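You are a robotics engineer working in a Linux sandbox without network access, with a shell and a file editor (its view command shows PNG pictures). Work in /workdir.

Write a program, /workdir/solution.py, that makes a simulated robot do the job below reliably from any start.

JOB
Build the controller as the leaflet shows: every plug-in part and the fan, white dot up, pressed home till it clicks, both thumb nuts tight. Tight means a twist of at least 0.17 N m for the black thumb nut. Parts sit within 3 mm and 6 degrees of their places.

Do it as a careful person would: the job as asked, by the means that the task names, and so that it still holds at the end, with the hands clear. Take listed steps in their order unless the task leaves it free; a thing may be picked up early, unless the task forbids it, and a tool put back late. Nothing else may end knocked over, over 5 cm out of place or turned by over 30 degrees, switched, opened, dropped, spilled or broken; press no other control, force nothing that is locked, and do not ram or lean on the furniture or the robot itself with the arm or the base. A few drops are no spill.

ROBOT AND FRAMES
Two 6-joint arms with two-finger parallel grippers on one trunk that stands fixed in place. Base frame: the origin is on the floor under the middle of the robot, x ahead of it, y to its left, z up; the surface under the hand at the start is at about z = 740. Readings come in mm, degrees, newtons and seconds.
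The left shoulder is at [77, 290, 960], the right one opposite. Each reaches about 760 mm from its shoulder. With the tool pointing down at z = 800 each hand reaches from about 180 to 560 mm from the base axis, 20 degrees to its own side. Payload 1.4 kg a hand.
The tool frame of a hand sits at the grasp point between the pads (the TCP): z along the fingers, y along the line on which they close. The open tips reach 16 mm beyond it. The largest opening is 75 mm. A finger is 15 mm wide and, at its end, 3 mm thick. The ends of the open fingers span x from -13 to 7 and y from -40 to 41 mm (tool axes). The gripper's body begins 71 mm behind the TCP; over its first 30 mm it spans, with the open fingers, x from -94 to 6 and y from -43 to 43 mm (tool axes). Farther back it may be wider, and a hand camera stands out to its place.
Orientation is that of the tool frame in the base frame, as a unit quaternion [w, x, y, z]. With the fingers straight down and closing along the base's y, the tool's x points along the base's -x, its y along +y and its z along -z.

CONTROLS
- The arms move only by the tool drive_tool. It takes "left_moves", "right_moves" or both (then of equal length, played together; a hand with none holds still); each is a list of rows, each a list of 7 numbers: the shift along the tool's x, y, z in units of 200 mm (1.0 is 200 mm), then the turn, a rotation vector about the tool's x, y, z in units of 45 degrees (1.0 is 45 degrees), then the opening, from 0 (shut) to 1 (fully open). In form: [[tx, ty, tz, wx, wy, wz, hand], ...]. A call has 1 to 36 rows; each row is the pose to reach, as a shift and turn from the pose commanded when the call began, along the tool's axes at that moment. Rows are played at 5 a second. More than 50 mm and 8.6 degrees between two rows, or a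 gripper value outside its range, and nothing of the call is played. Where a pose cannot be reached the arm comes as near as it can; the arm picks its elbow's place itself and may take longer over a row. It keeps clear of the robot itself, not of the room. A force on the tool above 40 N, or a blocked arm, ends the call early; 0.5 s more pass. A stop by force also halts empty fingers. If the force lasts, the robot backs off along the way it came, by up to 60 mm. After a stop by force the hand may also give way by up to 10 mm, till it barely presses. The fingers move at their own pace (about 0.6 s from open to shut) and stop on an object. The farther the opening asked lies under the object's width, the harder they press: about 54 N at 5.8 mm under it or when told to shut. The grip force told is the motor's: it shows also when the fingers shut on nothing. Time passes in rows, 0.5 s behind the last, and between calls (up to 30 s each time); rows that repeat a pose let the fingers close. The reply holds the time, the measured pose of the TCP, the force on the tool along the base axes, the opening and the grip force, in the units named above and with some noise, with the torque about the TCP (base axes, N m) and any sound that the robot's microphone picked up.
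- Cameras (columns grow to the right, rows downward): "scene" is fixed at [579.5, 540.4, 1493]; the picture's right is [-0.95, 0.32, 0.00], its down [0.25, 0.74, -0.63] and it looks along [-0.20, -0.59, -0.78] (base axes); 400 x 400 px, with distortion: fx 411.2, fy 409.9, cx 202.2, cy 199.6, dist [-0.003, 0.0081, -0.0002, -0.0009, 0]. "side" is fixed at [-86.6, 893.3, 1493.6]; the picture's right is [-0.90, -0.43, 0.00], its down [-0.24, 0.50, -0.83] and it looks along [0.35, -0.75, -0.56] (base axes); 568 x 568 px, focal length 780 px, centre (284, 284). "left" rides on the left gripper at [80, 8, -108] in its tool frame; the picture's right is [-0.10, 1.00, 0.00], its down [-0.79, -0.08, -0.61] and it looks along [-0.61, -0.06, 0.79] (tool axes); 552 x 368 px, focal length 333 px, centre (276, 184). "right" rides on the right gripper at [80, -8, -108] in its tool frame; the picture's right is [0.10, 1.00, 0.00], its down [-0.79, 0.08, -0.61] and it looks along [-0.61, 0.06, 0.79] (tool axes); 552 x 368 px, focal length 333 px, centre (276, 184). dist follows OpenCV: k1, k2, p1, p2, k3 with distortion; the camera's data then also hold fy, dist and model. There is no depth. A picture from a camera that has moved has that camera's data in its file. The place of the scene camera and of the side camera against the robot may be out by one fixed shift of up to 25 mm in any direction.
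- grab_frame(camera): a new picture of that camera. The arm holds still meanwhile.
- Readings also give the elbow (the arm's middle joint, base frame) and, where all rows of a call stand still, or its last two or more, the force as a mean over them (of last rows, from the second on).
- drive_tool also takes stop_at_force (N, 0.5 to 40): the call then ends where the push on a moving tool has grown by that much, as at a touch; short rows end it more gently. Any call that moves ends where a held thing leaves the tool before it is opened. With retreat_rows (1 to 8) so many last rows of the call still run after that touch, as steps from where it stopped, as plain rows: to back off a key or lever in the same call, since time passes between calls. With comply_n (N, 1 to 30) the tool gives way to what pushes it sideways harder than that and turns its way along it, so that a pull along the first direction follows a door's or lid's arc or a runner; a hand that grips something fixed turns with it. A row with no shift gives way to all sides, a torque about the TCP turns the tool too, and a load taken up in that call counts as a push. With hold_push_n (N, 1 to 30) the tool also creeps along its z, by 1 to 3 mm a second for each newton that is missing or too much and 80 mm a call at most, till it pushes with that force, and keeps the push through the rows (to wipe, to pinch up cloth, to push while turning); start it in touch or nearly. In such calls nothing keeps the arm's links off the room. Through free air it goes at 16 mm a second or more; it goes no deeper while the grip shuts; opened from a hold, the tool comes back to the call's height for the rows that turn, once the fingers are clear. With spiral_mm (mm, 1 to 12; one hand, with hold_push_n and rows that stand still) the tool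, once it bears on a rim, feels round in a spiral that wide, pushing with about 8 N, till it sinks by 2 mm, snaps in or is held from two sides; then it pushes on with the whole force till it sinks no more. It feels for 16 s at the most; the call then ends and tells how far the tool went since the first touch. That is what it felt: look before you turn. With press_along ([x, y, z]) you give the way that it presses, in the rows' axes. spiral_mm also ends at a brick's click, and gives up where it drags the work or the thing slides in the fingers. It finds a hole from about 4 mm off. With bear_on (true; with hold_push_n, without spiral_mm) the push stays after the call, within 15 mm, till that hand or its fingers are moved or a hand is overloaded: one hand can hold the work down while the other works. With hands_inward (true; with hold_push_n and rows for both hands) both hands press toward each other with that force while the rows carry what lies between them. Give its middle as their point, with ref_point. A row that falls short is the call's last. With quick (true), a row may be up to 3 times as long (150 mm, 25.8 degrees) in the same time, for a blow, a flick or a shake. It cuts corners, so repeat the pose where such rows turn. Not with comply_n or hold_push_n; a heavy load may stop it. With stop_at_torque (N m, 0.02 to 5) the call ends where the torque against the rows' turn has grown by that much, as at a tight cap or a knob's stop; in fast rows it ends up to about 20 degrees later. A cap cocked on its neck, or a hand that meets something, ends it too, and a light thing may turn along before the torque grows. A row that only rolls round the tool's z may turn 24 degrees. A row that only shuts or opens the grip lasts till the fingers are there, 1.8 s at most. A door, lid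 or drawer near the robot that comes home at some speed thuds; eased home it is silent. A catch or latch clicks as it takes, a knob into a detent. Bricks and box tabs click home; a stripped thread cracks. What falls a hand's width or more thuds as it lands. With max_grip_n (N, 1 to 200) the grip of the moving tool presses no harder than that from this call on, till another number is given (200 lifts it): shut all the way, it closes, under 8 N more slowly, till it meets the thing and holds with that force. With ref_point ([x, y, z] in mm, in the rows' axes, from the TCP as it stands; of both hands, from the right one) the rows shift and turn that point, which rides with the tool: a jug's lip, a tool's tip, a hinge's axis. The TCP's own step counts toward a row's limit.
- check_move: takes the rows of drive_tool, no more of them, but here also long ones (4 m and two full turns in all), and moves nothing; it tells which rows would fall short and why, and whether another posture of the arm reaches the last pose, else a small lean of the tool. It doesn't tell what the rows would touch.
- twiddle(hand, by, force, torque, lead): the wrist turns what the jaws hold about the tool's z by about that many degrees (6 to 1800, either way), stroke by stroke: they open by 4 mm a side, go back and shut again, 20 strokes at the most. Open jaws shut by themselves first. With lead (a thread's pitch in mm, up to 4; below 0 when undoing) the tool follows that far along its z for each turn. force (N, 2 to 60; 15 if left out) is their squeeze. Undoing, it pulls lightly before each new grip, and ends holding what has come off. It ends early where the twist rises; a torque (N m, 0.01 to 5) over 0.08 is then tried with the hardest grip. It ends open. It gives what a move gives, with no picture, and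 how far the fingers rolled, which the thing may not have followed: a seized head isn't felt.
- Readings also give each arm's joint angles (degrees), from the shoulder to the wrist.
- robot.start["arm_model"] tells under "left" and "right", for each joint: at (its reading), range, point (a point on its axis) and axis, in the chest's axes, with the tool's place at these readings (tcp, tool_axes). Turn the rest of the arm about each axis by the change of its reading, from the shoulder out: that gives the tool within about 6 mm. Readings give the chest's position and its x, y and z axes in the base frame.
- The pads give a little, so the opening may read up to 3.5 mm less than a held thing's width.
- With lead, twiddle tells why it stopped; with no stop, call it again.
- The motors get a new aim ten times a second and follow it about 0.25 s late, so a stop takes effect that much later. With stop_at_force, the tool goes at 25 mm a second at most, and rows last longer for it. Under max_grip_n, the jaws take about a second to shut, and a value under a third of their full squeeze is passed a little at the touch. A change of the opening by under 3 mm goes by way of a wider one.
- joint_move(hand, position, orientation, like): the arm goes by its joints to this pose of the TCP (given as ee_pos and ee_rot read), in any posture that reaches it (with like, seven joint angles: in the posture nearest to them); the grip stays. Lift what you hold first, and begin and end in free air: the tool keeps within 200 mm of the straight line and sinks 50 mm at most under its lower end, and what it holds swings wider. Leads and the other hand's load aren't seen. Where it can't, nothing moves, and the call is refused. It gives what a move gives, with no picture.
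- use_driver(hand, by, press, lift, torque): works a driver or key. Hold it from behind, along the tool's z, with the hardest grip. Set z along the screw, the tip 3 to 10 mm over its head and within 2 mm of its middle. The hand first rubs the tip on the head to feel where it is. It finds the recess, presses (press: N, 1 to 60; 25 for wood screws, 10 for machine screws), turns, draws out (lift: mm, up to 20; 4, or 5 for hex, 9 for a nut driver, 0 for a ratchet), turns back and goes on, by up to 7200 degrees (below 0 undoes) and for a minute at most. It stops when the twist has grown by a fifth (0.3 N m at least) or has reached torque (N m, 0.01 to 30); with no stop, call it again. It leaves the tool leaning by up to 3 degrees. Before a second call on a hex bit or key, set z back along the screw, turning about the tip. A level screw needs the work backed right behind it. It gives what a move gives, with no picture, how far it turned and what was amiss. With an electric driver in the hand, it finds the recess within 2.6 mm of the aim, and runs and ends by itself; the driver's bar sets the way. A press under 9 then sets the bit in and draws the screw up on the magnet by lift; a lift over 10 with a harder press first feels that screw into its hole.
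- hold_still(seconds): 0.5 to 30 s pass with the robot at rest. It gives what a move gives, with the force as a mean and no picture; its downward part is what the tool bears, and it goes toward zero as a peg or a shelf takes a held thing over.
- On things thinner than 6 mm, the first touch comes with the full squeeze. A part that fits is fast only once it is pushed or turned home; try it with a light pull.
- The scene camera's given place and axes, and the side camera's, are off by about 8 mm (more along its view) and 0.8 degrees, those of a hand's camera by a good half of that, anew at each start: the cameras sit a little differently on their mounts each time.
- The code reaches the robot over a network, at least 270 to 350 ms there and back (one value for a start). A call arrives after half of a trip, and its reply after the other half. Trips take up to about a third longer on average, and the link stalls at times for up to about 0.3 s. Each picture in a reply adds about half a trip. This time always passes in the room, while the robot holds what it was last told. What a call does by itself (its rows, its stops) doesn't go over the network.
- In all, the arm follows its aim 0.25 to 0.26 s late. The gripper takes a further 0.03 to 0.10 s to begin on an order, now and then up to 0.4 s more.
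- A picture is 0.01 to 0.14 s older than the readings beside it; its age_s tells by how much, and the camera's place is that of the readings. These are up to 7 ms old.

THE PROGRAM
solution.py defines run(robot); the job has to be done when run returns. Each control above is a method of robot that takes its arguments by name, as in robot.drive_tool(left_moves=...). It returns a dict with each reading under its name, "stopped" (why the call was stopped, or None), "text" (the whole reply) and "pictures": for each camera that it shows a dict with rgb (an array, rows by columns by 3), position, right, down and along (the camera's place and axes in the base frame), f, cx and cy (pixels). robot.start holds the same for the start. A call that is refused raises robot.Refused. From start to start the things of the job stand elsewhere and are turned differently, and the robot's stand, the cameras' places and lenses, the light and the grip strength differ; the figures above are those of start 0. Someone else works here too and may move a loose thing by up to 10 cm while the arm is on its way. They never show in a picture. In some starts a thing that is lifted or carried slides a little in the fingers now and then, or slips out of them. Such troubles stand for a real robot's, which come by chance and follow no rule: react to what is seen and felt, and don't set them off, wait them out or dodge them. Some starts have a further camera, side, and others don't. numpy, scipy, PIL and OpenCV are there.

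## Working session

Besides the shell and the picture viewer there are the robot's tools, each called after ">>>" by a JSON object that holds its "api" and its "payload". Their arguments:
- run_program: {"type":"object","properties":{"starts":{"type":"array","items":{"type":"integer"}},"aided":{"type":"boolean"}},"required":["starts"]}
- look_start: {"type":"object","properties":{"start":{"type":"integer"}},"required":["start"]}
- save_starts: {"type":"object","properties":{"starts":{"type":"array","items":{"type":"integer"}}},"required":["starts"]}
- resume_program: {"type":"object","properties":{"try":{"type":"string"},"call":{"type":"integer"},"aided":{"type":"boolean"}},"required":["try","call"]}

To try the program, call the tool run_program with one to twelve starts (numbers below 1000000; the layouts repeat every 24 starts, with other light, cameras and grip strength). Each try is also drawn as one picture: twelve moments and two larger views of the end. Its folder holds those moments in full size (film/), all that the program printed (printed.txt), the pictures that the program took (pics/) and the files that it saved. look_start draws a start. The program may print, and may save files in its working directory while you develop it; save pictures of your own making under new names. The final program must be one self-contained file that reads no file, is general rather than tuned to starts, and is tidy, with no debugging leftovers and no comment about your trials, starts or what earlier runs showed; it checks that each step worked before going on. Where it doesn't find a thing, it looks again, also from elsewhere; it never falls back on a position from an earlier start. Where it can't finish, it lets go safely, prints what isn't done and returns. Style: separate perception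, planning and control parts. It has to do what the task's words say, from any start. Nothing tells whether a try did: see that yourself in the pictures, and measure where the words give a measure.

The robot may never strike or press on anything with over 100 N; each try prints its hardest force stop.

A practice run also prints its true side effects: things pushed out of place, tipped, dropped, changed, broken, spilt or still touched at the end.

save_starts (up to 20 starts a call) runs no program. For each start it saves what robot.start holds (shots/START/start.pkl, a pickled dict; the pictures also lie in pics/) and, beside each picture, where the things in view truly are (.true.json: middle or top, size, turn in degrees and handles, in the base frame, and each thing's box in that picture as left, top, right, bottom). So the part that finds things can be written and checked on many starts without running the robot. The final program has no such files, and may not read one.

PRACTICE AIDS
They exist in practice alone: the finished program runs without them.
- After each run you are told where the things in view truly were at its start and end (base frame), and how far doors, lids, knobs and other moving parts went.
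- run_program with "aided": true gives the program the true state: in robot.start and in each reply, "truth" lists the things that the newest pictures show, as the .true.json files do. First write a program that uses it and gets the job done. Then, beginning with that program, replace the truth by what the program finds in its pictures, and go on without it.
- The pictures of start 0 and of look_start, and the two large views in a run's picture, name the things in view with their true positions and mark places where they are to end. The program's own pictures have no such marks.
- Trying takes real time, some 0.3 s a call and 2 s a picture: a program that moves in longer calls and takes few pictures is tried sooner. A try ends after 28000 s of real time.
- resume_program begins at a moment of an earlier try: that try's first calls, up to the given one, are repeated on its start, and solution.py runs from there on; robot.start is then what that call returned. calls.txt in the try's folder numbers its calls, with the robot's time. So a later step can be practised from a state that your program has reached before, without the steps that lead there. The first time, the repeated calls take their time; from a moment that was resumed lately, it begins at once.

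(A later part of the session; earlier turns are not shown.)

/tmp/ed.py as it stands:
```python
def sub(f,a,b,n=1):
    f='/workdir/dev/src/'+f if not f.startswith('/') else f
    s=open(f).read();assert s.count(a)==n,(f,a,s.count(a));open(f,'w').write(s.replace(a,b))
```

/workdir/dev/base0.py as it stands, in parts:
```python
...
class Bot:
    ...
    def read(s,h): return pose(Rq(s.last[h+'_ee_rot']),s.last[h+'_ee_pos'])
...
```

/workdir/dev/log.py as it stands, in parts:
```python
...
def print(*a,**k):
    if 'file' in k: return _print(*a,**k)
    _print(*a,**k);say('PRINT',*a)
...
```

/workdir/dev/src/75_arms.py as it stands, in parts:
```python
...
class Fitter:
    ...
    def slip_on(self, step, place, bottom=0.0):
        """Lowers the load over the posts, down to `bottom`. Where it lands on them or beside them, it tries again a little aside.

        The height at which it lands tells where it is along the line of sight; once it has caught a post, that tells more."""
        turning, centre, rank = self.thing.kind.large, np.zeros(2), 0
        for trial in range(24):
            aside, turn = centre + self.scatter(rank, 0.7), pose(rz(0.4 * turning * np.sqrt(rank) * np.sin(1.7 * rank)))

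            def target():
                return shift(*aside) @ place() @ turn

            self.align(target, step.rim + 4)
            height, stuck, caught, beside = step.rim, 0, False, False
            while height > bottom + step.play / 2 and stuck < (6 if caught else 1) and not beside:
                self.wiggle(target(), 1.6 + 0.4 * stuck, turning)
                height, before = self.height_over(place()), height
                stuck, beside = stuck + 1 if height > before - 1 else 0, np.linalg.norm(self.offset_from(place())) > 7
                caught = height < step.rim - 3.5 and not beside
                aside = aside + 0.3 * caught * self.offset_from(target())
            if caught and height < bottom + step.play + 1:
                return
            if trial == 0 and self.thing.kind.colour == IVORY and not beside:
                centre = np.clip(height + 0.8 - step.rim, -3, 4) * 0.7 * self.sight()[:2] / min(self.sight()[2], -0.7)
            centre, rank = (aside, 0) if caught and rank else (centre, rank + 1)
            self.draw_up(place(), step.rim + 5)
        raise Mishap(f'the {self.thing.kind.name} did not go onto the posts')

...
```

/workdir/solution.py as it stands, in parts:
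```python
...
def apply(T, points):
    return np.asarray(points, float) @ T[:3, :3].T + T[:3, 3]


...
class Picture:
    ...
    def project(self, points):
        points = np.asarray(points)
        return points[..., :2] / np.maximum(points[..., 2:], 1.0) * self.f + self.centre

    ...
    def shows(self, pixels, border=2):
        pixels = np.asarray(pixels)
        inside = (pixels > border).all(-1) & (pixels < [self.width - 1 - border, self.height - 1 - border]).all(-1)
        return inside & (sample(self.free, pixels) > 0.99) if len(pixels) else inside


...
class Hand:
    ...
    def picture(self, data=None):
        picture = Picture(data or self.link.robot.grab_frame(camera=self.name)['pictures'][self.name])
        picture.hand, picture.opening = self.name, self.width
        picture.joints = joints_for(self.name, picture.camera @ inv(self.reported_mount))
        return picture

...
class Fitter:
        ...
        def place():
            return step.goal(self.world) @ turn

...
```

```bash
cd /workdir/dev && sed -i 's/for trial in range(24):/for landing in range(24):/; s/if trial == 0 and self.thing.kind.colour/if landing == 0 and self.thing.kind.colour/' src/75_arms.py && grep -n "trial" src/*.py; awk 'length>150{print FILENAME": "FNR": "length}' src/*.py; cat src/60_planning.py
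```

```text
src/45_search.py: 178: 156
# ======================================================================================================================
# Planning
# ======================================================================================================================

HOVER = 40.0
FINGER_PLAY = 4.0
# Hands on their way keep above this, for things that may have been put down unseen.
LOW_AIR = Shape([box(500, 0, 700, 1200, TABLE_TOP, TABLE_TOP + 30, OTHER)])


class Step:
    """A thing is to sit at `seat` in its parent's frame. It meets the posts or its socket when it is `rim` above that.

    If it seems to be more than `play` too high, it has caught on something, such as the shoulder of a post."""

    def __init__(self, name, parent, seat, play=4.0):
        self.kind, self.parent, self.seat, self.play = KINDS[name], parent, shift(*seat), play
        self.on_posts, self.screwed = parent == 'base' and name != 'fan', name == 'nut'
        self.loose = self.on_posts and not self.screwed
        self.rim = POST_TOP - seat[2] - self.kind.shape.low[2] if self.on_posts else SOCKET_HEIGHT - 1

    def goal(self, world):
        return world.frame(self.parent) @ self.seat

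    def is_begun(self, world, thing):
        """Whether the thing is a nut on its post, which must not be pulled at."""
        return self.screwed and np.linalg.norm((thing.middle - self.goal(world)[:3, 3])[:2]) < 9

    def is_met(self, world, thing):
        """Whether the thing is seen in its place. The more often it has been put there, the more the pictures may be off."""
        off, corners = inv(self.goal(world)) @ thing.pose, thing.shape.corners
        rise = np.abs(apply(off, corners) - corners)[:, 2].max()
        return np.linalg.norm(off[:2, 3]) < 2.8 and rise < self.play + 0.5 * max(len(thing.failures) - 1, 0)


BOARD_LEVEL = STANDOFF + BOARD_THICKNESS
BRIDGE_LEVEL = BOARD_LEVEL + SPACER_LENGTH + BRIDGE_THICKNESS
LEAFLET = [Step('board', 'base', (0, 0, BOARD_LEVEL)),
           *[Step(name, 'board', (x, y, 1)) for name, x, y in SOCKETS],
           *[Step('spacer', 'base', (x, y, BOARD_LEVEL)) for x, y in POSTS],
           Step('bridge', 'base', (0, POSTS[0][1], BRIDGE_LEVEL), play=2.2),
           *[Step('nut', 'base', (x, y, BRIDGE_LEVEL)) for x, y in POSTS],
           Step('fan', 'base', (0, POSTS[0][1], BRIDGE_LEVEL + 1))]


def clearance(shape, poses, obstacles, enough=15.0):
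    """How far a shape at each of the poses stays from the table and the obstacles, as far as that is under `enough`."""
    corners, backward = apply_each(poses, shape.corners), np.linalg.inv(poses)
    least = np.minimum(corners[..., 2].min(1) - TABLE_TOP, enough)
    for other, T in obstacles:
        near = shape.distance(apply_each(backward, apply(T, [other.middle])))[:, 0] < other.radius + enough
        near &= least > -5
        if near.any():
            points = apply(T, other.points)
            least[near] = np.minimum(least[near], other.distance(apply(inv(T), corners[near])).min(1))
            for solid, own in zip(shape.solids, np.split(corners[near], shape.first_corner[1:], 1)):
                inside = ((points > own.min((0, 1)) - enough) & (points < own.max((0, 1)) + enough)).all(1)
                if inside.any():
                    planes = (np.array(solid.planes) * [1, 1, 1, -1] @ backward[near]).astype(np.float32)
                    gaps = planes[..., :3] @ points[inside].T.astype(np.float32) + planes[..., 3:]
                    least[near] = np.minimum(least[near], gaps.max(1).min(1))
    return least


def hand_room(opening, play, tools, obstacles):
    """The clearance of the fingers, or less if the body is close to anything: so far from the aim, places are less certain."""
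    return np.minimum(clearance(finger_shape(opening, play), tools, obstacles, 6), (clearance(HAND_BODY, tools, obstacles, 13) - 4) / 1.5)


def raised(tools, height):
    """Tool poses drawn back upward, in the plane of the fingers."""
    closing = tools[..., :3, 1]
    above = tools.copy()
    above[..., :3, 3] += unit(UP - closing * closing[..., 2:]) * height
    return above


def tools_round(target, point, pitches, rolls):
    """Tool poses of all headings and many leans that bring a point of the tool to the target."""
    turns = [rz(yaw) @ rx(roll) @ ry(pitch) @ DOWN for yaw in range(-180, 180, 20) for pitch in pitches for roll in rolls]
    return np.array([pose(R, target - R @ point) for R in turns])


class Grasps:
    """The ways to pinch a kind of thing: the tool's `poses` in the thing's frame, the `widths`, and how poor each is.

    Grasps with the same rotation form a group, for which its leader stands in rough reckonings."""

    def __init__(self, kind):
        found = []
        for axes, x, y, length, width, bottom, top in kind.holds:
            middle, size = np.array([x, y, (bottom + top) / 2]), np.array([length, width, top - bottom])
            for axis, sign in itertools.product(axes, (1, -1) if len(kind.symmetries) == 1 else (1,)):
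                found += [(T, width, flaw + 0.7 * (axis == kind.weak_axis))
                          for T, width, flaw in self.round_block(kind.shape, middle, size, sign * np.eye(3)['xy'.index(axis)])]
        self.poses, self.widths, self.flaws = (np.array(column) for column in zip(*sorted(found, key=lambda grasp: grasp[2])))
        rotations = np.round(self.poses[:, :3, :3].reshape(-1, 9) * 100).astype(int)
        _, self.leaders, self.groups = np.unique(rotations, axis=0, return_index=True, return_inverse=True)

    @staticmethod
    def round_block(shape, middle, size, closing):
        width, face_size = abs(closing @ size), size * (1 - np.abs(closing))
        cells = (np.arange(24) + 0.5) / 24 - 0.5
        face = middle + np.array([[u, u, v] for u in cells for v in cells]) * face_size
        cell_area = face_size[:2].sum() * face_size[2] / len(face)
        poses, flaws = [], []
        for pitch in range(-180, 180, 5):
            R = np.array([np.cross(closing, -UP), closing, -UP]).T @ ry(pitch)
            x, _, z = (face @ R).T
            for depth, aside in itertools.product((4.5, 7, 10, 14), (0, -3, 3)):
                behind = z.min() + depth - z
                across = x - x[behind > 0].mean() - aside
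                padded = (behind > 1) & (across < 5.5) & (across > -3.5 - 0.85 * behind)
                if padded.sum() * cell_area > 7:
                    poses.append(pose(R, R @ [x[behind > 0].mean() + aside, middle @ closing, z.min() + depth - 16]))
                    lever = np.linalg.norm((face[padded].mean(0) - middle)[:2])
                    flaws.append(3 / np.sqrt(padded.sum() * cell_area / 4) + 0.015 * lever ** 2 + 0.01 * aside ** 2)
        fingers = hand_shape(width + 0.6)

        def free(tools):
            return np.minimum(fingers.distance(apply_each(np.linalg.inv(tools), shape.points)).min(1),
                              shape.distance(apply_each(tools, fingers.corners)).min(1)) > 0.2

        flaws = flaws + 0.4 * ~free(np.array(poses) @ shift(z=3))
        return [(T, width, flaw) for T, flaw, ok in zip(poses, flaws, free(np.array(poses))) if ok]


grasps_of = functools.lru_cache(None)(Grasps)


@functools.lru_cache(64)
def above_ground(kind, up):
    """Which grasps, under each symmetry, come from above when `up` (in the thing's frame) points upward."""
    grasps, up = grasps_of(kind), np.array(up)
    ups = np.einsum('j,sgjk->sgk', up, (kind.symmetries[:, None] @ grasps.poses)[..., :3, :])
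    lowest = (ups[..., :3] @ hand_shape(16).corners.T).min(-1) + ups[..., 3] - (kind.shape.corners @ up).min()
    return (ups[..., 2] < -0.4) & (np.abs(ups[..., 1]) < 0.75), lowest > 0.5


class Stop:
    """A pose at which a thing is taken up or set down, with the cost of doing so by each hand with each grasp.

    The costs are rough until it is checked. If the thing truly lies `askew` to the pose, the fingers need more `play`."""

    def __init__(self, world, thing, T, rise=HOVER, askew=0.0):
        self.world, self.thing, self.pose, self.rise, self.checked = world, thing, T, rise, False
        self.grasps, self.askew, self.play = grasps_of(thing.kind), askew, FINGER_PLAY + round(askew / 8)
        self.upright = T[2, 2] > (0 if thing.kind.large else 0.997) and not askew
        self.usable, clear = above_ground(thing.kind, tuple(T[2, :3].round(3)))
        rough = self.posture_costs(self.tools(self.grasps.leaders))[..., self.grasps.groups.ravel()]
        self.costs = np.where(self.usable & clear, rough, np.inf)

    def tools(self, which=slice(None)):
        return (self.pose @ self.thing.kind.symmetries)[:, None] @ self.grasps.poses[which]

    def posture_costs(self, tools):
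        strains = [np.maximum(strain(arm.joints_for(tools)), strain(arm.joints_for(raised(tools, self.rise)))) for arm in self.world.arms.values()]
        return (1.5 * np.array(strains) + 2 * (1 + tools[..., 2, 2])).astype(np.float32)

    def check(self):
        """Reckons each grasp, with the cost of coming close to the things around, and of being like one that has failed."""
        tools, obstacles = self.tools(), self.world.obstacles([self.thing])
        self.costs[:], self.checked = np.inf, True
        self.costs[:, self.usable] = self.posture_costs(tools[self.usable])
        for width in np.unique(self.grasps.widths):
            which = np.isfinite(self.costs).any(0) & (self.grasps.widths == width)
            if which.any():
                room = hand_room(width, self.play, tools[which], obstacles)
                self.costs[:, which] += np.where(room > -2.5, 3 * np.exp(-room / 1.5), np.inf)
        for hand, tool in self.thing.failures:
            alike = (tools[..., :3, :3] * tool[:3, :3]).sum((-1, -2)) > 1 + 2 * np.cos(20 * RAD)
            self.costs[HANDS.index(hand)] += 1.5 * (alike & (np.linalg.norm(tools[..., :3, 3] - tool[:3, 3], axis=-1) < 30))
        return self

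    def best(self):
        return self.costs.min(1) + self.askew / 6

    def turn(self, k, grasp):
        """The thing's own symmetry under which this hand has this grasp best."""
        return self.thing.kind.symmetries[self.costs[k, :, grasp].argmin()]


class Transfer:
    """One carry: the tool takes the thing at thing.pose @ approach and brings it to target @ leave @ grasp.

    `take` and `leave` are the thing's own symmetries under which the grasp is meant. `risk` is the cost of taking it."""

    def __init__(self, start, end, k, grasp, final):
        self.thing, self.hand, self.final, self.target = start.thing, HANDS[k], final, end.pose
        self.grasp, self.width = start.grasps.poses[grasp], start.grasps.widths[grasp]
        self.opening, self.widest = self.width + 2 * start.play, self.width + (2 if final else 3.5) + start.askew / 4
        self.take, self.leave = start.turn(k, grasp), end.turn(k, grasp)
        self.approach = inv(self.thing.pose) @ start.pose @ self.take @ self.grasp
        self.risk = start.best()[k, grasp] + start.grasps.flaws[grasp]


class Planner:
    REGRASP_COST = 3.0

    def __init__(self, world):
        self.world = world

    def transfer(self, thing, step):
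        """The first carry on the cheapest way to the step's goal, which may lead over free spots; None if there is no way.

        The last carry sets out from an upright thing, so that its tilt in the fingers is known."""
        end = Stop(self.world, thing, step.goal(self.world), step.rim + 18).check()
        flaws, start = end.grasps.flaws.astype(np.float32), self.start(thing)
        finishing = end.best() + flaws + (self.screwing_costs(end) if step.screwed else 0)
        direct = start.best() + flaws + finishing + (0 if start.upright else np.inf)
        if direct.min() > self.REGRASP_COST + 2.5:
            askew = [] if thing.kind.large else list(itertools.product((0, 16, -16, 30, -30), repeat=2))[1:]
            starts = [start] + [self.start(thing, roll, yaw) for roll, yaw in askew]
            taking = np.array([start.best() for start in starts])
            cost, stop, k, grasp = self.detour(self.way_stations(thing), taking.min(0) + flaws, finishing, flaws)
            if cost < direct.min():
                return Transfer(starts[taking[:, k, grasp].argmin()], stop, k, grasp, False)
        return Transfer(start, end, *np.unravel_index(direct.argmin(), direct.shape), True) if np.isfinite(direct.min()) else None

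    def start(self, thing, roll=0, yaw=0):
        """The thing as a hand takes it to lie that comes askew by these angles; the pads will turn it into line.

        One that rests roughly on a side is taken to lie flat on it, for setting it down anew would not make it flatter."""
        frames = (thing.pose @ thing.kind.symmetries)[:, :3, :3]
        side = max([*frames[:, :, 0], *-frames[:, :, 0], *frames[:, :, 1], *-frames[:, :, 1], -frames[0, :, 2]], key=lambda normal: normal[2])
        R = rot(roll * unit(thing.middle * [1, 1, 0]) + yaw * UP) @ (turn_onto(side, UP) if angle_between(side, UP) < 20 else np.eye(3))
        return Stop(self.world, thing, about(R, thing.middle) @ thing.pose, askew=np.linalg.norm(rotvec(R))).check()

    @staticmethod
    def screwing_costs(end):
        """A nut is best held straight and by its middle, and by the hand that can turn it farthest."""
        poses, roll = end.grasps.poses, np.isfinite(end.costs).mean(1)
        lean = np.arccos(np.clip(-poses[:, 2, 2], -1, 1)) / RAD
        centred = np.linalg.norm(poses[:, :2, 3] + 11 * poses[:, :2, 2], axis=1) < 2
        return np.where(centred & (lean < 21) & (roll > 0.2), 12 * (0.63 - roll) + np.sqrt(lean) / 2, np.inf)

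    def detour(self, stops, taking, finishing, flaws):
        """The cheapest way over one to four of the stops: its cost, and the stop, hand and grasp of its first carry."""
        costs = np.array([stop.best() for stop in stops], np.float32).reshape((-1,) + taking.shape)
        as_last = np.array([0 if stop.upright else np.inf for stop in stops], np.float32)
        while stops:
            onward, rests = [finishing], []
            for penalty in (as_last, 0, 0, 0):
                rests.append((costs + (flaws + onward[-1])).min((1, 2)) + self.REGRASP_COST + penalty)
                onward.append((costs + rests[-1][:, None, None]).min(0))
            totals = [(taking + cost).min() for cost in onward[1:]]
            if not np.isfinite(min(totals)):
                break
            way, here = [], taking
            for level in range(int(np.argmin(totals)), -1, -1):
                k, grasp = np.unravel_index((here + onward[level + 1]).argmin(), here.shape)
                index = (costs[:, k, grasp] + rests[level]).argmin()
                way.append((index, k, grasp))
                here = costs[index] + flaws
            unchecked = {index for index, _, _ in way if not stops[index].checked}
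            if not unchecked:
                return (min(totals), stops[way[0][0]], *way[0][1:])
            for index in unchecked:
                costs[index] = stops[index].check().best()
        return np.inf, None, None, None

    def way_stations(self, thing):
        """Ways to set a thing down for a new grip: upright, and also on its side or its head if it lies so or worse."""
        kind = thing.kind
        yaws = np.arange(0, 360 / len(kind.symmetries), 30)
        turns = [rz(yaw) for yaw in yaws]
        if thing.pose[2, 2] < 0.7:
            sides = [rx(90)] if len(kind.symmetries) > 2 else [rx(90), rx(-90) if len(kind.symmetries) == 1 else ry(90)]
            turns += [rz(yaw) @ side for side in sides for yaw in range(0, 360, 45)]
        if thing.pose[2, 2] < -0.7:
            turns += [rz(yaw) @ rx(180) for yaw in yaws]
        return [Stop(self.world, thing, resting(thing.shape, R, *spot)) for spot in self.free_spots(thing) for R in turns]

    def free_spots(self, thing, count=8):
        """Spots (x, y, ground) in easy reach, some way apart, with room around them."""
        world, radius = self.world, thing.shape.radius
        grid = np.array(list(itertools.product(range(330, 570, 10), range(-400, 401, 10))))
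        spots = np.c_[grid, world.ground(grid)]
        room = np.where(np.abs(world.inside_mat(spots)) > 0.8 * radius + 4, radius + 40, 0)
        for shape, T in world.obstacles([thing]) + world.rests:
            for solid in shape.solids:
                corners = apply(T, solid.corners)
                if corners[:, 2].max() > TABLE_TOP + MAT_THICKNESS + 2:
                    outline = cv2.convexHull(corners[:, :2].astype(np.float32))
                    room = np.minimum(room, [-cv2.pointPolygonTest(outline, spot, True) for spot in grid.tolist()])
        far = np.sort([np.linalg.norm(grid - SHOULDER[hand][:2], axis=1) for hand in HANDS], 0)
        merit = np.where(room > radius + 8, room - 0.06 * np.maximum(far[1] - 480, 0) - 0.2 * np.maximum(far[0] - 450, 0), -np.inf)
        chosen = []
        while len(chosen) < count and np.isfinite(merit.max()):
            chosen.append(spots[merit.argmax()])
            merit[np.linalg.norm(spots - chosen[-1], axis=1) < 80] = -np.inf
        return chosen

    def viewpoint(self, target, distance, earlier, prefer):
        """A hand and tool pose that show the target above the fingertips, from another side than the `earlier` cameras."""
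        obstacles, choices = self.world.obstacles(), []
        for hand, arm in self.world.arms.items():
            ray = arm.eye[:3, :3] @ unit([0, -0.27, 1])
            tools = tools_round(target, arm.eye[:3, 3] + distance * ray, range(-50, 31, 10), (-20, 0, 20))
            sight = tools[:, :3, :3] @ ray
            cost = strain(arm.joints_for(tools)) + ((np.arccos(-sight[:, 2]) / RAD - 28) / 22) ** 2 + 0.5 * (hand != prefer)
            for camera in earlier:
                cost += 2 * np.exp(-(np.arccos(np.clip(sight @ unit(target - camera[:3, 3]), -1, 1)) / RAD / 28) ** 2)
            some = np.flatnonzero(np.isfinite(cost))
            if len(some):
                room = clearance(hand_shape(FULL_OPENING / 2, FULL_OPENING / 4), tools[some], obstacles + [(LOW_AIR, np.eye(4))], 25)
                line = target - sight[some, None] * np.arange(20, distance, 4)[:, None]
                hidden = np.min([shape.distance(apply(inv(T), line)).min(1) for shape, T in obstacles], 0) < 5
                choices += [(cost[k] + 1.5 * h + 3 * (r < 24), hand, tools[k]) for k, r, h in zip(some, room, hidden) if r > 12]
        if not choices and distance < 350:
            return self.viewpoint(target, distance + 40, earlier, prefer)
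        return min(choices, key=lambda choice: choice[0])[1:] if choices else (None, None)

    def drag(self, thing):
        """For a small thing that is hard to take: a hand, its pose with the fingertips on the thing, and a move to a better place."""
        world, obstacles, lying = self.world, self.world.obstacles([thing]), self.start(thing).pose
        corners, shares = apply(thing.pose, thing.shape.corners), np.linspace(0, 1, 5)[:, None]
        top = np.r_[corners[corners[:, 2] > corners[:, 2].max() - 2, :2].mean(0), corners[:, 2].max()]

        def is_free(move):
            path = np.array([shift(*point + 3 * UP) for point in shares[1:] * move]) @ thing.pose
            return clearance(thing.shape, path, obstacles, 2).min() > 1 and world.ground((top + 1.4 * move)[:2]) > corners[:, 2].min() - 4

        def cost_after(move):
            stop = Stop(world, thing, shift(*move) @ lying).check()
            reach = min(np.linalg.norm(top + move - shoulder) for shoulder in SHOULDER.values())
            return min((stop.best() + stop.grasps.flaws).min(), 20) + abs(reach - 450) / 20

        moves = filter(is_free, (length * rz(heading)[0] for heading in range(0, 360, 20) for length in (18, 28, 40)))
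        best, move = min(((cost_after(move), move) for move in moves), key=lambda entry: entry[0], default=(np.inf, None))
        if best > cost_after(np.zeros(3)) - 0.8:
            return None
        tools, choices = tools_round(top, [1, 0, 16], range(-70, 21, 10), range(-60, 61, 10)), []
        tools[:, 2, 3] += top[2] - apply_each(tools, finger_shape(0).corners)[..., 2].min(1)
        for hand, arm in world.arms.items():
            ends = np.array([raised(tools, HOVER), tools, shift(*move) @ tools])
            cost = strain(arm.joints_for(ends)).max(0) + 2 * (1 + tools[:, 2, 2])
            some = np.flatnonzero(np.isfinite(cost))
            if len(some):
                room = np.min([hand_room(0, 0, end[some], obstacles) for end in ends[1:]], 0)
                choices += [(cost[k] + 3 * np.exp(-r / 3), hand, tools[k]) for k, r in zip(some, room) if r > 1]
        return (*min(choices, key=lambda choice: choice[0])[1:], move) if choices else None

    def suits(self, hand, thing, T, width, room=-3.5):
        """Whether the hand can bring the thing to T as it holds it now."""
        tools = (T @ inv(thing.grip))[None]
        clear = hand_room(round(width), FINGER_PLAY, tools, self.world.obstacles())[0] > room
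        return clear and np.isfinite(strain(self.world.arms[hand].joints_for(tools))[0])

    def landing(self, hand, thing, T, tool, width):
        """The pose nearest to T at which the hand can set the thing down as it holds it now; at worst it is turned like `tool`."""
        middle, ground = apply(T, thing.shape.middle), apply(T, thing.shape.corners)[:, 2].min()
        poses = [resting(thing.shape, blend(T, tool @ thing.grip, share)[:3, :3], *middle[:2], ground) for share in np.linspace(0, 1, 5)]
        return next((P for P in poses if self.suits(hand, thing, P, width, -0.5)), poses[-1])

    def roll_range(self, hand, thing, T):
        """The widest span of turns about its axis through which the hand can take the thing at T: (lowest, highest)."""
        yaws = np.arange(-360, 360, 5.0)
        tools = np.array([T @ pose(rz(yaw)) @ inv(thing.grip) for yaw in yaws])
        usable = np.isfinite(strain(self.world.arms[hand].joints_for(tools)))
        usable &= clearance(hand_shape(25, FINGER_PLAY), tools, self.world.fixtures, 20) > 15
        spans = [span for span in np.split(np.arange(len(yaws)), np.flatnonzero(np.diff(usable)) + 1) if usable[span[0]]]
        span = max(spans, key=len, default=[0])
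        return yaws[span[0]] + 5, yaws[span[-1]] - 5

    def route(self, hand, start, end, opening):
        """Postures from start to end, close enough together for the robot, that arch over whatever is in the way."""
        arm, load, obstacles = self.world.arms[hand], self.world.load_of(hand), self.world.obstacles() + [(LOW_AIR, np.eye(4))]
        best = None
        for lean, fold in ((0, 0), (4, 0), (8, 0), (13, 0), (19, 4), (26, 10), (34, 20)):
            def posture(share):
                joints = start + share * (end - start)
                arch = np.sin(np.pi * share) ** 0.6 if 0 < share < 1 else 0.0
                joints = joints + arch * np.array([0, -lean, fold, lean - fold, 0, 0])
                return np.clip(joints, np.minimum(JOINT_LOW, np.minimum(start, end)), np.maximum(JOINT_HIGH, np.maximum(start, end)))
            fine = np.array([posture(share) for share in np.linspace(0, 1, 61)])
            tools = np.array([arm.true_pose(joints) for joints in fine])
            room = clearance(hand_shape(round(opening), 3), tools, obstacles, 25)
            if load:
                room = np.minimum(room, clearance(load.shape, tools @ load.grip, obstacles, 25))
            from_start, to_end = (np.linalg.norm(tools[:, :3, 3] - tools[k, :3, 3], axis=1) for k in (0, -1))
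            wanted = np.minimum(22, np.minimum(room[0] - 2 + 0.2 * from_start, room[-1] - 2 + 0.2 * to_end))
            lack = (wanted - room).max()
            if best is None or lack < best[0]:
                best = lack, fine, tools
            if lack <= 0:
                break
        _, fine, tools = best
        steps = [twist(inv(a) @ b) for a, b in zip(tools, tools[1:])]
        progress = np.cumsum([0] + [max(np.linalg.norm(s[:3]) / 38, np.linalg.norm(s[3:]) / 7.5, 1e-6) for s in steps])
        marks = np.linspace(0, progress[-1], int(progress[-1]) + 2)[1:]
        return np.array([np.interp(marks, progress, column) for column in fine.T]).T
```

```bash
cd /workdir/dev && cat src/45_search.py; for f in src/*.py; do echo "$f: head $(head -3 $f | grep -c '^$') tail $(tail -3 $f | grep -c '^$')"; done
```

```text
# ======================================================================================================================
# Perception: searching pictures for a shape
# ======================================================================================================================

# For each colour: its hue, how far the hue may be off, and the saturation from which a pixel counts.
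TINTS = {GREEN: (135, 45, 0.25), YELLOW: (55, 13, 0.55), ORANGE: (30, 14, 0.5), RED: (2, 18, 0.45), PURPLE: (-78, 38, 0.25),
         BLUE: (-143, 24, 0.33)}


def likeness(picture, stuff):
    """How much each pixel looks like the stuff, from -1 to 1."""
    if stuff not in picture.likenesses:
        light = np.log(picture.smooth + 10)
        warm, lime = (light @ np.array([[1, 0], [-0.5, 0.866], [-0.5, -0.866]], np.float32)).transpose(2, 0, 1)
        saturation = np.hypot(warm, lime)
        if stuff in TINTS:
            hue, play, least = TINTS[stuff]
            like = np.minimum((saturation - least) / (0.35 * least), (play - np.abs(wrap(np.arctan2(lime, warm) / RAD - hue))) / 4)
        else:
            grey = light.mean(2)
            coarse = cv2.medianBlur(cv2.resize(grey * picture.free, None, fx=0.25, fy=0.25, interpolation=cv2.INTER_AREA), 5)
            around = cv2.morphologyEx(coarse, cv2.MORPH_CLOSE, cv2.getStructuringElement(cv2.MORPH_ELLIPSE, (31, 31)))
            dark = (cv2.resize(around, grey.shape[::-1]) - grey - 0.62) / 0.25
            like = np.minimum(-dark if stuff == WHITE else dark, (0.45 - saturation) / 0.15)
        picture.likenesses[stuff] = np.clip(like, -1, 1).astype(np.float32)
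    return picture.likenesses[stuff]


class TopView:
    """A grid of square cells over the part of the table that some pictures show. They are redrawn into it as seen from above."""

    def __init__(self, pictures, cell, middle=(525, 0), reach=(355, 560)):
        self.pictures, self.cell = pictures, cell
        axes = [np.arange(at - half, at + half, cell) for at, half in zip(middle, reach)]
        self.xy = np.stack(np.meshgrid(*axes, indexing='ij'), -1).astype(np.float32)
        x, y, w, h = cv2.boundingRect(np.any([self.pixels(picture, TABLE_TOP)[1] for picture in pictures], 0).astype(np.uint8))
        self.xy = self.xy[y:y + max(h, 3), x:x + max(w, 3)].copy()
        self.allowed = np.ones(self.xy.shape[:2], bool)

    def pixels(self, picture, height):
        """Where the picture shows each cell at that height (a number or a map), and whether it does."""
        points = np.dstack([self.xy, np.broadcast_to(np.float32(height), self.xy.shape[:2])])
        to_camera = inv(picture.camera).astype(np.float32)
        points = cv2.transform(points, to_camera[:3])
        pixels = points[..., :2] * (picture.f / np.maximum(points[..., 2:], 1)) + picture.centre.astype(np.float32)
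        shown = cv2.remap(picture.free, pixels, None, cv2.INTER_LINEAR, borderValue=0) > 0.99
        return pixels, shown & (points[..., 2] > 60)

    def mean(self, maps, height):
        """The mean of the pictures' maps in each cell; it is drawn toward 0 where few pictures show the cell."""
        total, count = 0.0, 0.3
        for picture, values in zip(self.pictures, maps):
            pixels, shown = self.pixels(picture, height)
            total, count = total + shown * sample(values, pixels), count + shown
        return (total / count).astype(np.float32)

    def peaks(self, score, apart, count):
        """The allowed cells with the highest peaks of the score above 0, some way apart."""
        score, found = score * (self.allowed & (score >= cv2.dilate(score, np.ones((3, 3))))), []
        while len(found) < count and score.max() > 0:
            i, j = np.unravel_index(score.argmax(), score.shape)
            found.append((i, j))
            cv2.circle(score, (int(j), int(i)), int(apart / self.cell), 0, -1)
        return found


@functools.lru_cache(None)
def top_edges(shape, tilt, spacing):
    """The edges of a tilted shape that show from above: points, outward directions, and the stuffs inside and outside."""
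    half, distance = int(shape.radius / spacing * 4) + 8, 3000
    picture = Picture(dict(rgb=np.zeros((2 * half, 2 * half, 3)), f=distance / spacing * 4, cx=half, cy=half,
                           right=(1, 0, 0), down=(0, -1, 0), along=(0, 0, -1), position=(0, 0, distance)))
    T = resting(shape, ry(tilt), 0, 0, 0)
    outline = Outline(picture, shape, inv(picture.camera) @ T, spacing=4, margin=2)
    normal = outline.locate(inv(picture.camera) @ T)[2]
    return apply(T, outline.points), np.arctan2(-normal[:, 1], normal[:, 0]) / RAD, outline.inside, outline.outside


def sweep(view, shape, ground, tilt=0, yaws=(0, 360), count=1):
    """Tries a shape in every cell and turn against the edges in the pictures. Returns the best (score, pose)."""
    points, directions, insides, outsides = top_edges(shape, tilt, max(shape.radius / 14, 1.5 * view.cell))
    levels = (np.round(points[:, 2] / (3 * view.cell)) * 3 * view.cell).tolist()
    contrasts = list(map(tuple, CONTRAST[insides, outsides].tolist()))
    pad = int(shape.radius / view.cell) + 2
    lights = [np.log(cv2.GaussianBlur(picture.rgb, (0, 0), 0.5 * view.cell) + 10) for picture in view.pictures]

    @functools.lru_cache(None)
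    def falls(level):
        found = []
        for picture, light in zip(view.pictures, lights):
            pixels, shown = view.pixels(picture, ground + level)
            shown = cv2.erode(shown.astype(np.uint8), np.ones((3, 3)))
            x, y, w, h = cv2.boundingRect(shown)
            if w:
                part = np.s_[y:y + h, x:x + w]
                top = sample(light, pixels[part])
                found.append((part, shown[part], *[-cv2.Sobel(top, -1, k, 1 - k) / 4 for k in (0, 1)]))
        return found

    @functools.lru_cache(None)
    def response(level, contrast, direction):
        total, seen = np.zeros((2,) + view.xy.shape[:2], np.float32)
        for part, shown, along_x, along_y in falls(level):
            fall = cv2.addWeighted(along_x, np.cos(direction * RAD), along_y, np.sin(direction * RAD), 0)
            fall = cv2.transform(fall, np.array([contrast])) if any(contrast) else cv2.transform(np.abs(fall), np.full((1, 3), 1 / 3))
            total[part] += shown * (np.clip(fall / 0.25, -0.2, 1) - 0.3)
            seen[part] += shown
        return cv2.copyMakeBorder(total / (seen + 0.3), pad, pad, pad, pad, cv2.BORDER_CONSTANT)

    rows, columns = view.xy.shape[:2]
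    best, best_yaw = np.zeros((2, rows, columns), np.float32)
    for yaw in np.arange(*yaws, 1.8 * view.cell / shape.radius / RAD):
        score = np.zeros_like(best)
        cells = np.round(points @ rz(yaw)[:2].T / view.cell).astype(int) + pad
        for (i, j), level, contrast, direction in zip(cells.tolist(), levels, contrasts, (np.round((directions + yaw) / 30) % 12 * 30).tolist()):
            score += response(level, contrast, direction)[i:i + rows, j:j + columns]
        best_yaw[score > best] = yaw
        np.maximum(best, score, out=best)
    ground = np.broadcast_to(ground, best.shape)
    return [(best[cell] / len(points), resting(shape, rz(best_yaw[cell]) @ ry(tilt), *view.xy[cell], ground[cell]))
            for cell in view.peaks(best, shape.radius / 2, count)]


@functools.lru_cache(None)
def attitudes(kind, leaning):
    """Rotations in which a kind of thing may lie, and whether each rests on a flat side."""
    found, period = [], 360 / len(kind.symmetries)
    for tilt in (0, 15, 35, 55, 75, 90, 110, 135, 160, 180):
        for azimuth in np.arange(0, period, 90 / round(4 * np.sin(tilt * RAD))) if tilt % 180 else [0]:
            level = tilt % 90 == 0 and azimuth % 90 == 0
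            if level or leaning:
                found += [(rz(yaw) @ ry(tilt) @ rz(azimuth), level) for yaw in np.arange(0, 360 if tilt % 180 else period, 10 if level else 18)]
    return [np.array(column) for column in zip(*found)]


def agreement(picture, evidence, kind, turns, point, reach=10):
    """How well the colours in a picture suit a thing at the point: a score for each turn and each shift in the picture.

    `evidence` holds the picture's likeness to each stuff. Also returns the shifts for steps along x, y and z."""
    shape, to_camera = kind.shape, inv(picture.camera)
    cell, centre = shape.radius / 15, apply(to_camera, point)
    at, scale, half = picture.project(centre), picture.f / centre[2] * cell, 17
    cells = lambda points: (picture.project(apply(to_camera, points)) - at) / scale
    steps = np.arange(-half - reach, half + reach + 1)
    pixels = at + scale * np.stack(np.meshgrid(steps, steps), -1)
    shown = picture.shows(pixels)

    labels = np.zeros((len(turns), 2 * half + 1, 2 * half + 1), np.uint8)
    solids = sorted(shape.solids, key=lambda solid: solid.corners[:, 2].mean())
    corners = [np.round((cells((solid.corners - shape.middle) @ turns.transpose(0, 2, 1) + point) + half) * 24).astype(np.int32) for solid in solids]
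    for k, from_above in enumerate(turns[:, :, 2] @ (picture.camera[:3, 3] - point) > 0):
        canvas = np.zeros((6 * half + 1,) * 2, np.uint8)
        for solid, outline in list(zip(solids, corners))[::1 if from_above else -1]:
            cv2.fillConvexPoly(canvas, cv2.convexHull(outline[k]), BLACK if solid.stuff == HOLE else solid.stuff, shift=3)
        labels[k] = canvas[::3, ::3]

    score = 0
    for stuff, values in evidence.items():
        window = np.maximum(sample(values, pixels), -0.3 if stuff == BLUE else -1) * shown * (1 if stuff == kind.colour else 0.6)
        patches = np.lib.stride_tricks.sliding_window_view(window.astype(np.float32), labels.shape[1:]).reshape((2 * reach + 1) ** 2, -1)
        score = score + (labels == stuff).reshape(len(turns), -1).astype(np.float32) @ patches.T
    area = (labels == kind.colour).sum((1, 2)).mean()
    return score.reshape(-1, 2 * reach + 1, 2 * reach + 1) / area, cells(point + np.eye(3))


def best_attitudes(pictures, evidences, kind, point, grounds, leaning):
    """The poses near the point that suit the colours in the pictures best: (score, pose, whether it rests on a flat side).

    `grounds` are the height of the surface at the point and the least one near it, down to which a leaning thing may reach."""
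    shape, (turns, level) = kind.shape, attitudes(kind, leaning)
    steps = np.arange(-9, 10) * shape.radius / 15
    offsets = np.array(list(itertools.product(steps, steps, (0, 3, 6, 9))), np.float32)
    rise = (np.where(level, *grounds) - point[2] - ((shape.corners - shape.middle) @ turns[:, 2].T).min(0)).astype(np.float32)
    total = np.zeros((len(turns), len(offsets)), np.float32) - 0.05 * (offsets[:, 2] > 0) - 0.04 * ~level[:, None]
    for picture, evidence in zip(pictures, evidences):
        score, shifts = agreement(picture, evidence, kind, turns, point)
        reach = score.shape[1] // 2
        column, row = (np.clip(offsets @ along + rise[:, None] * along[2] + reach + 0.5, 0, 2 * reach).astype(int) for along in shifts.T.astype(np.float32))
        total += score[np.arange(len(turns))[:, None], row, column] / len(pictures)
    scores, places = total.max(1), point + offsets[total.argmax(1)] + rise[:, None] * UP
    found = []
    for group, count in ((level, 3), (~level, 14)):
        merit = np.where(group, scores, -np.inf)
        for _ in range(count):
            k = merit.argmax()
            if merit[k] > max(scores.max() - 0.3, -0.05):
                found.append((scores[k], pose(turns[k], places[k] - turns[k] @ shape.middle), level[k]))
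            merit[np.einsum('nij,sij->ns', turns, turns[k] @ kind.symmetries[:, :3, :3]).max(1) > 1 + 2 * np.cos(28 * RAD)] = -np.inf
    return found


src/00_head.py: head 1 tail 1
src/10_geometry.py: head 0 tail 2
src/20_arm.py: head 0 tail 2
src/30_shapes.py: head 0 tail 2
src/40_edges.py: head 0 tail 2
src/45_search.py: head 0 tail 2
src/50_world.py: head 0 tail 2
src/55_finder.py: head 0 tail 0
src/60_planning.py: head 0 tail 2
src/70_control.py: head 0 tail 2
src/75_arms.py: head 2 tail 0
src/80_job.py: head 2 tail 0
```

```bash
cd /workdir/dev && python3 - <<'EOF'
from ed import sub
sub('45_search.py',"""        column, row = (np.clip(offsets @ along + rise[:, None] * along[2] + reach + 0.5, 0, 2 * reach).astype(int) for along in shifts.T.astype(np.float32))
""","""        column, row = (np.clip(offsets @ along + rise[:, None] * along[2] + reach + 0.5, 0, 2 * reach).astype(int)
                       for along in shifts.T.astype(np.float32))
""")
sub('45_search.py',"""    cells = lambda points: (picture.project(apply(to_camera, points)) - at) / scale
    steps = np.arange(-half - reach, half + reach + 1)
    pixels = at + scale * np.stack(np.meshgrid(steps, steps), -1)
    shown = picture.shows(pixels)
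""","""    steps = np.arange(-half - reach, half + reach + 1)
    pixels = at + scale * np.stack(np.meshgrid(steps, steps), -1)
    shown = picture.shows(pixels)

    def cells(points):
        return (picture.project(apply(to_camera, points)) - at) / scale
""")
sub('60_planning.py','''    If it seems to be more than `play` too high, it has caught on something, such as the shoulder of a post."""''','''    If it seems to be more than `play` too high, it has caught on something, such as the shoulder of a post.
    A `loose` thing is only slipped over the posts, so that no click or twist tells that it is in its place."""''')
import glob
for f in sorted(glob.glob('src/*.py')):
    s=open(f).read().strip('\n')+'\n\n\n'
    open(f,'w').write(s)
EOF
python3 build.py && python3 - <<'EOF'
import re
s=open('/workdir/solution.py').read()
print(len(re.findall(r'\n\n\n\n',s)), max(map(len,s.splitlines())))
EOF
python3 -m pyflakes /workdir/solution.py 2>&1 | head; sed -n 1,20p /workdir/solution.py; python3 build.py aid.py log.py
```

```text
2427 lines
0 149
python3.13: No module named pyflakes
"""Builds the sorter controller as its leaflet shows.

Layout of this file: geometry, the arms' kinematics, shapes of the things, perception, planning, control, the job.
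Lengths are in mm and angles in degrees; a pose is a 4 x 4 matrix.
"""
import functools
import itertools
import re

import cv2
import numpy as np


# ======================================================================================================================
# Geometry
# ======================================================================================================================

RAD = np.pi / 180
UP = np.array([0.0, 0.0, 1.0])

2543 lines
```

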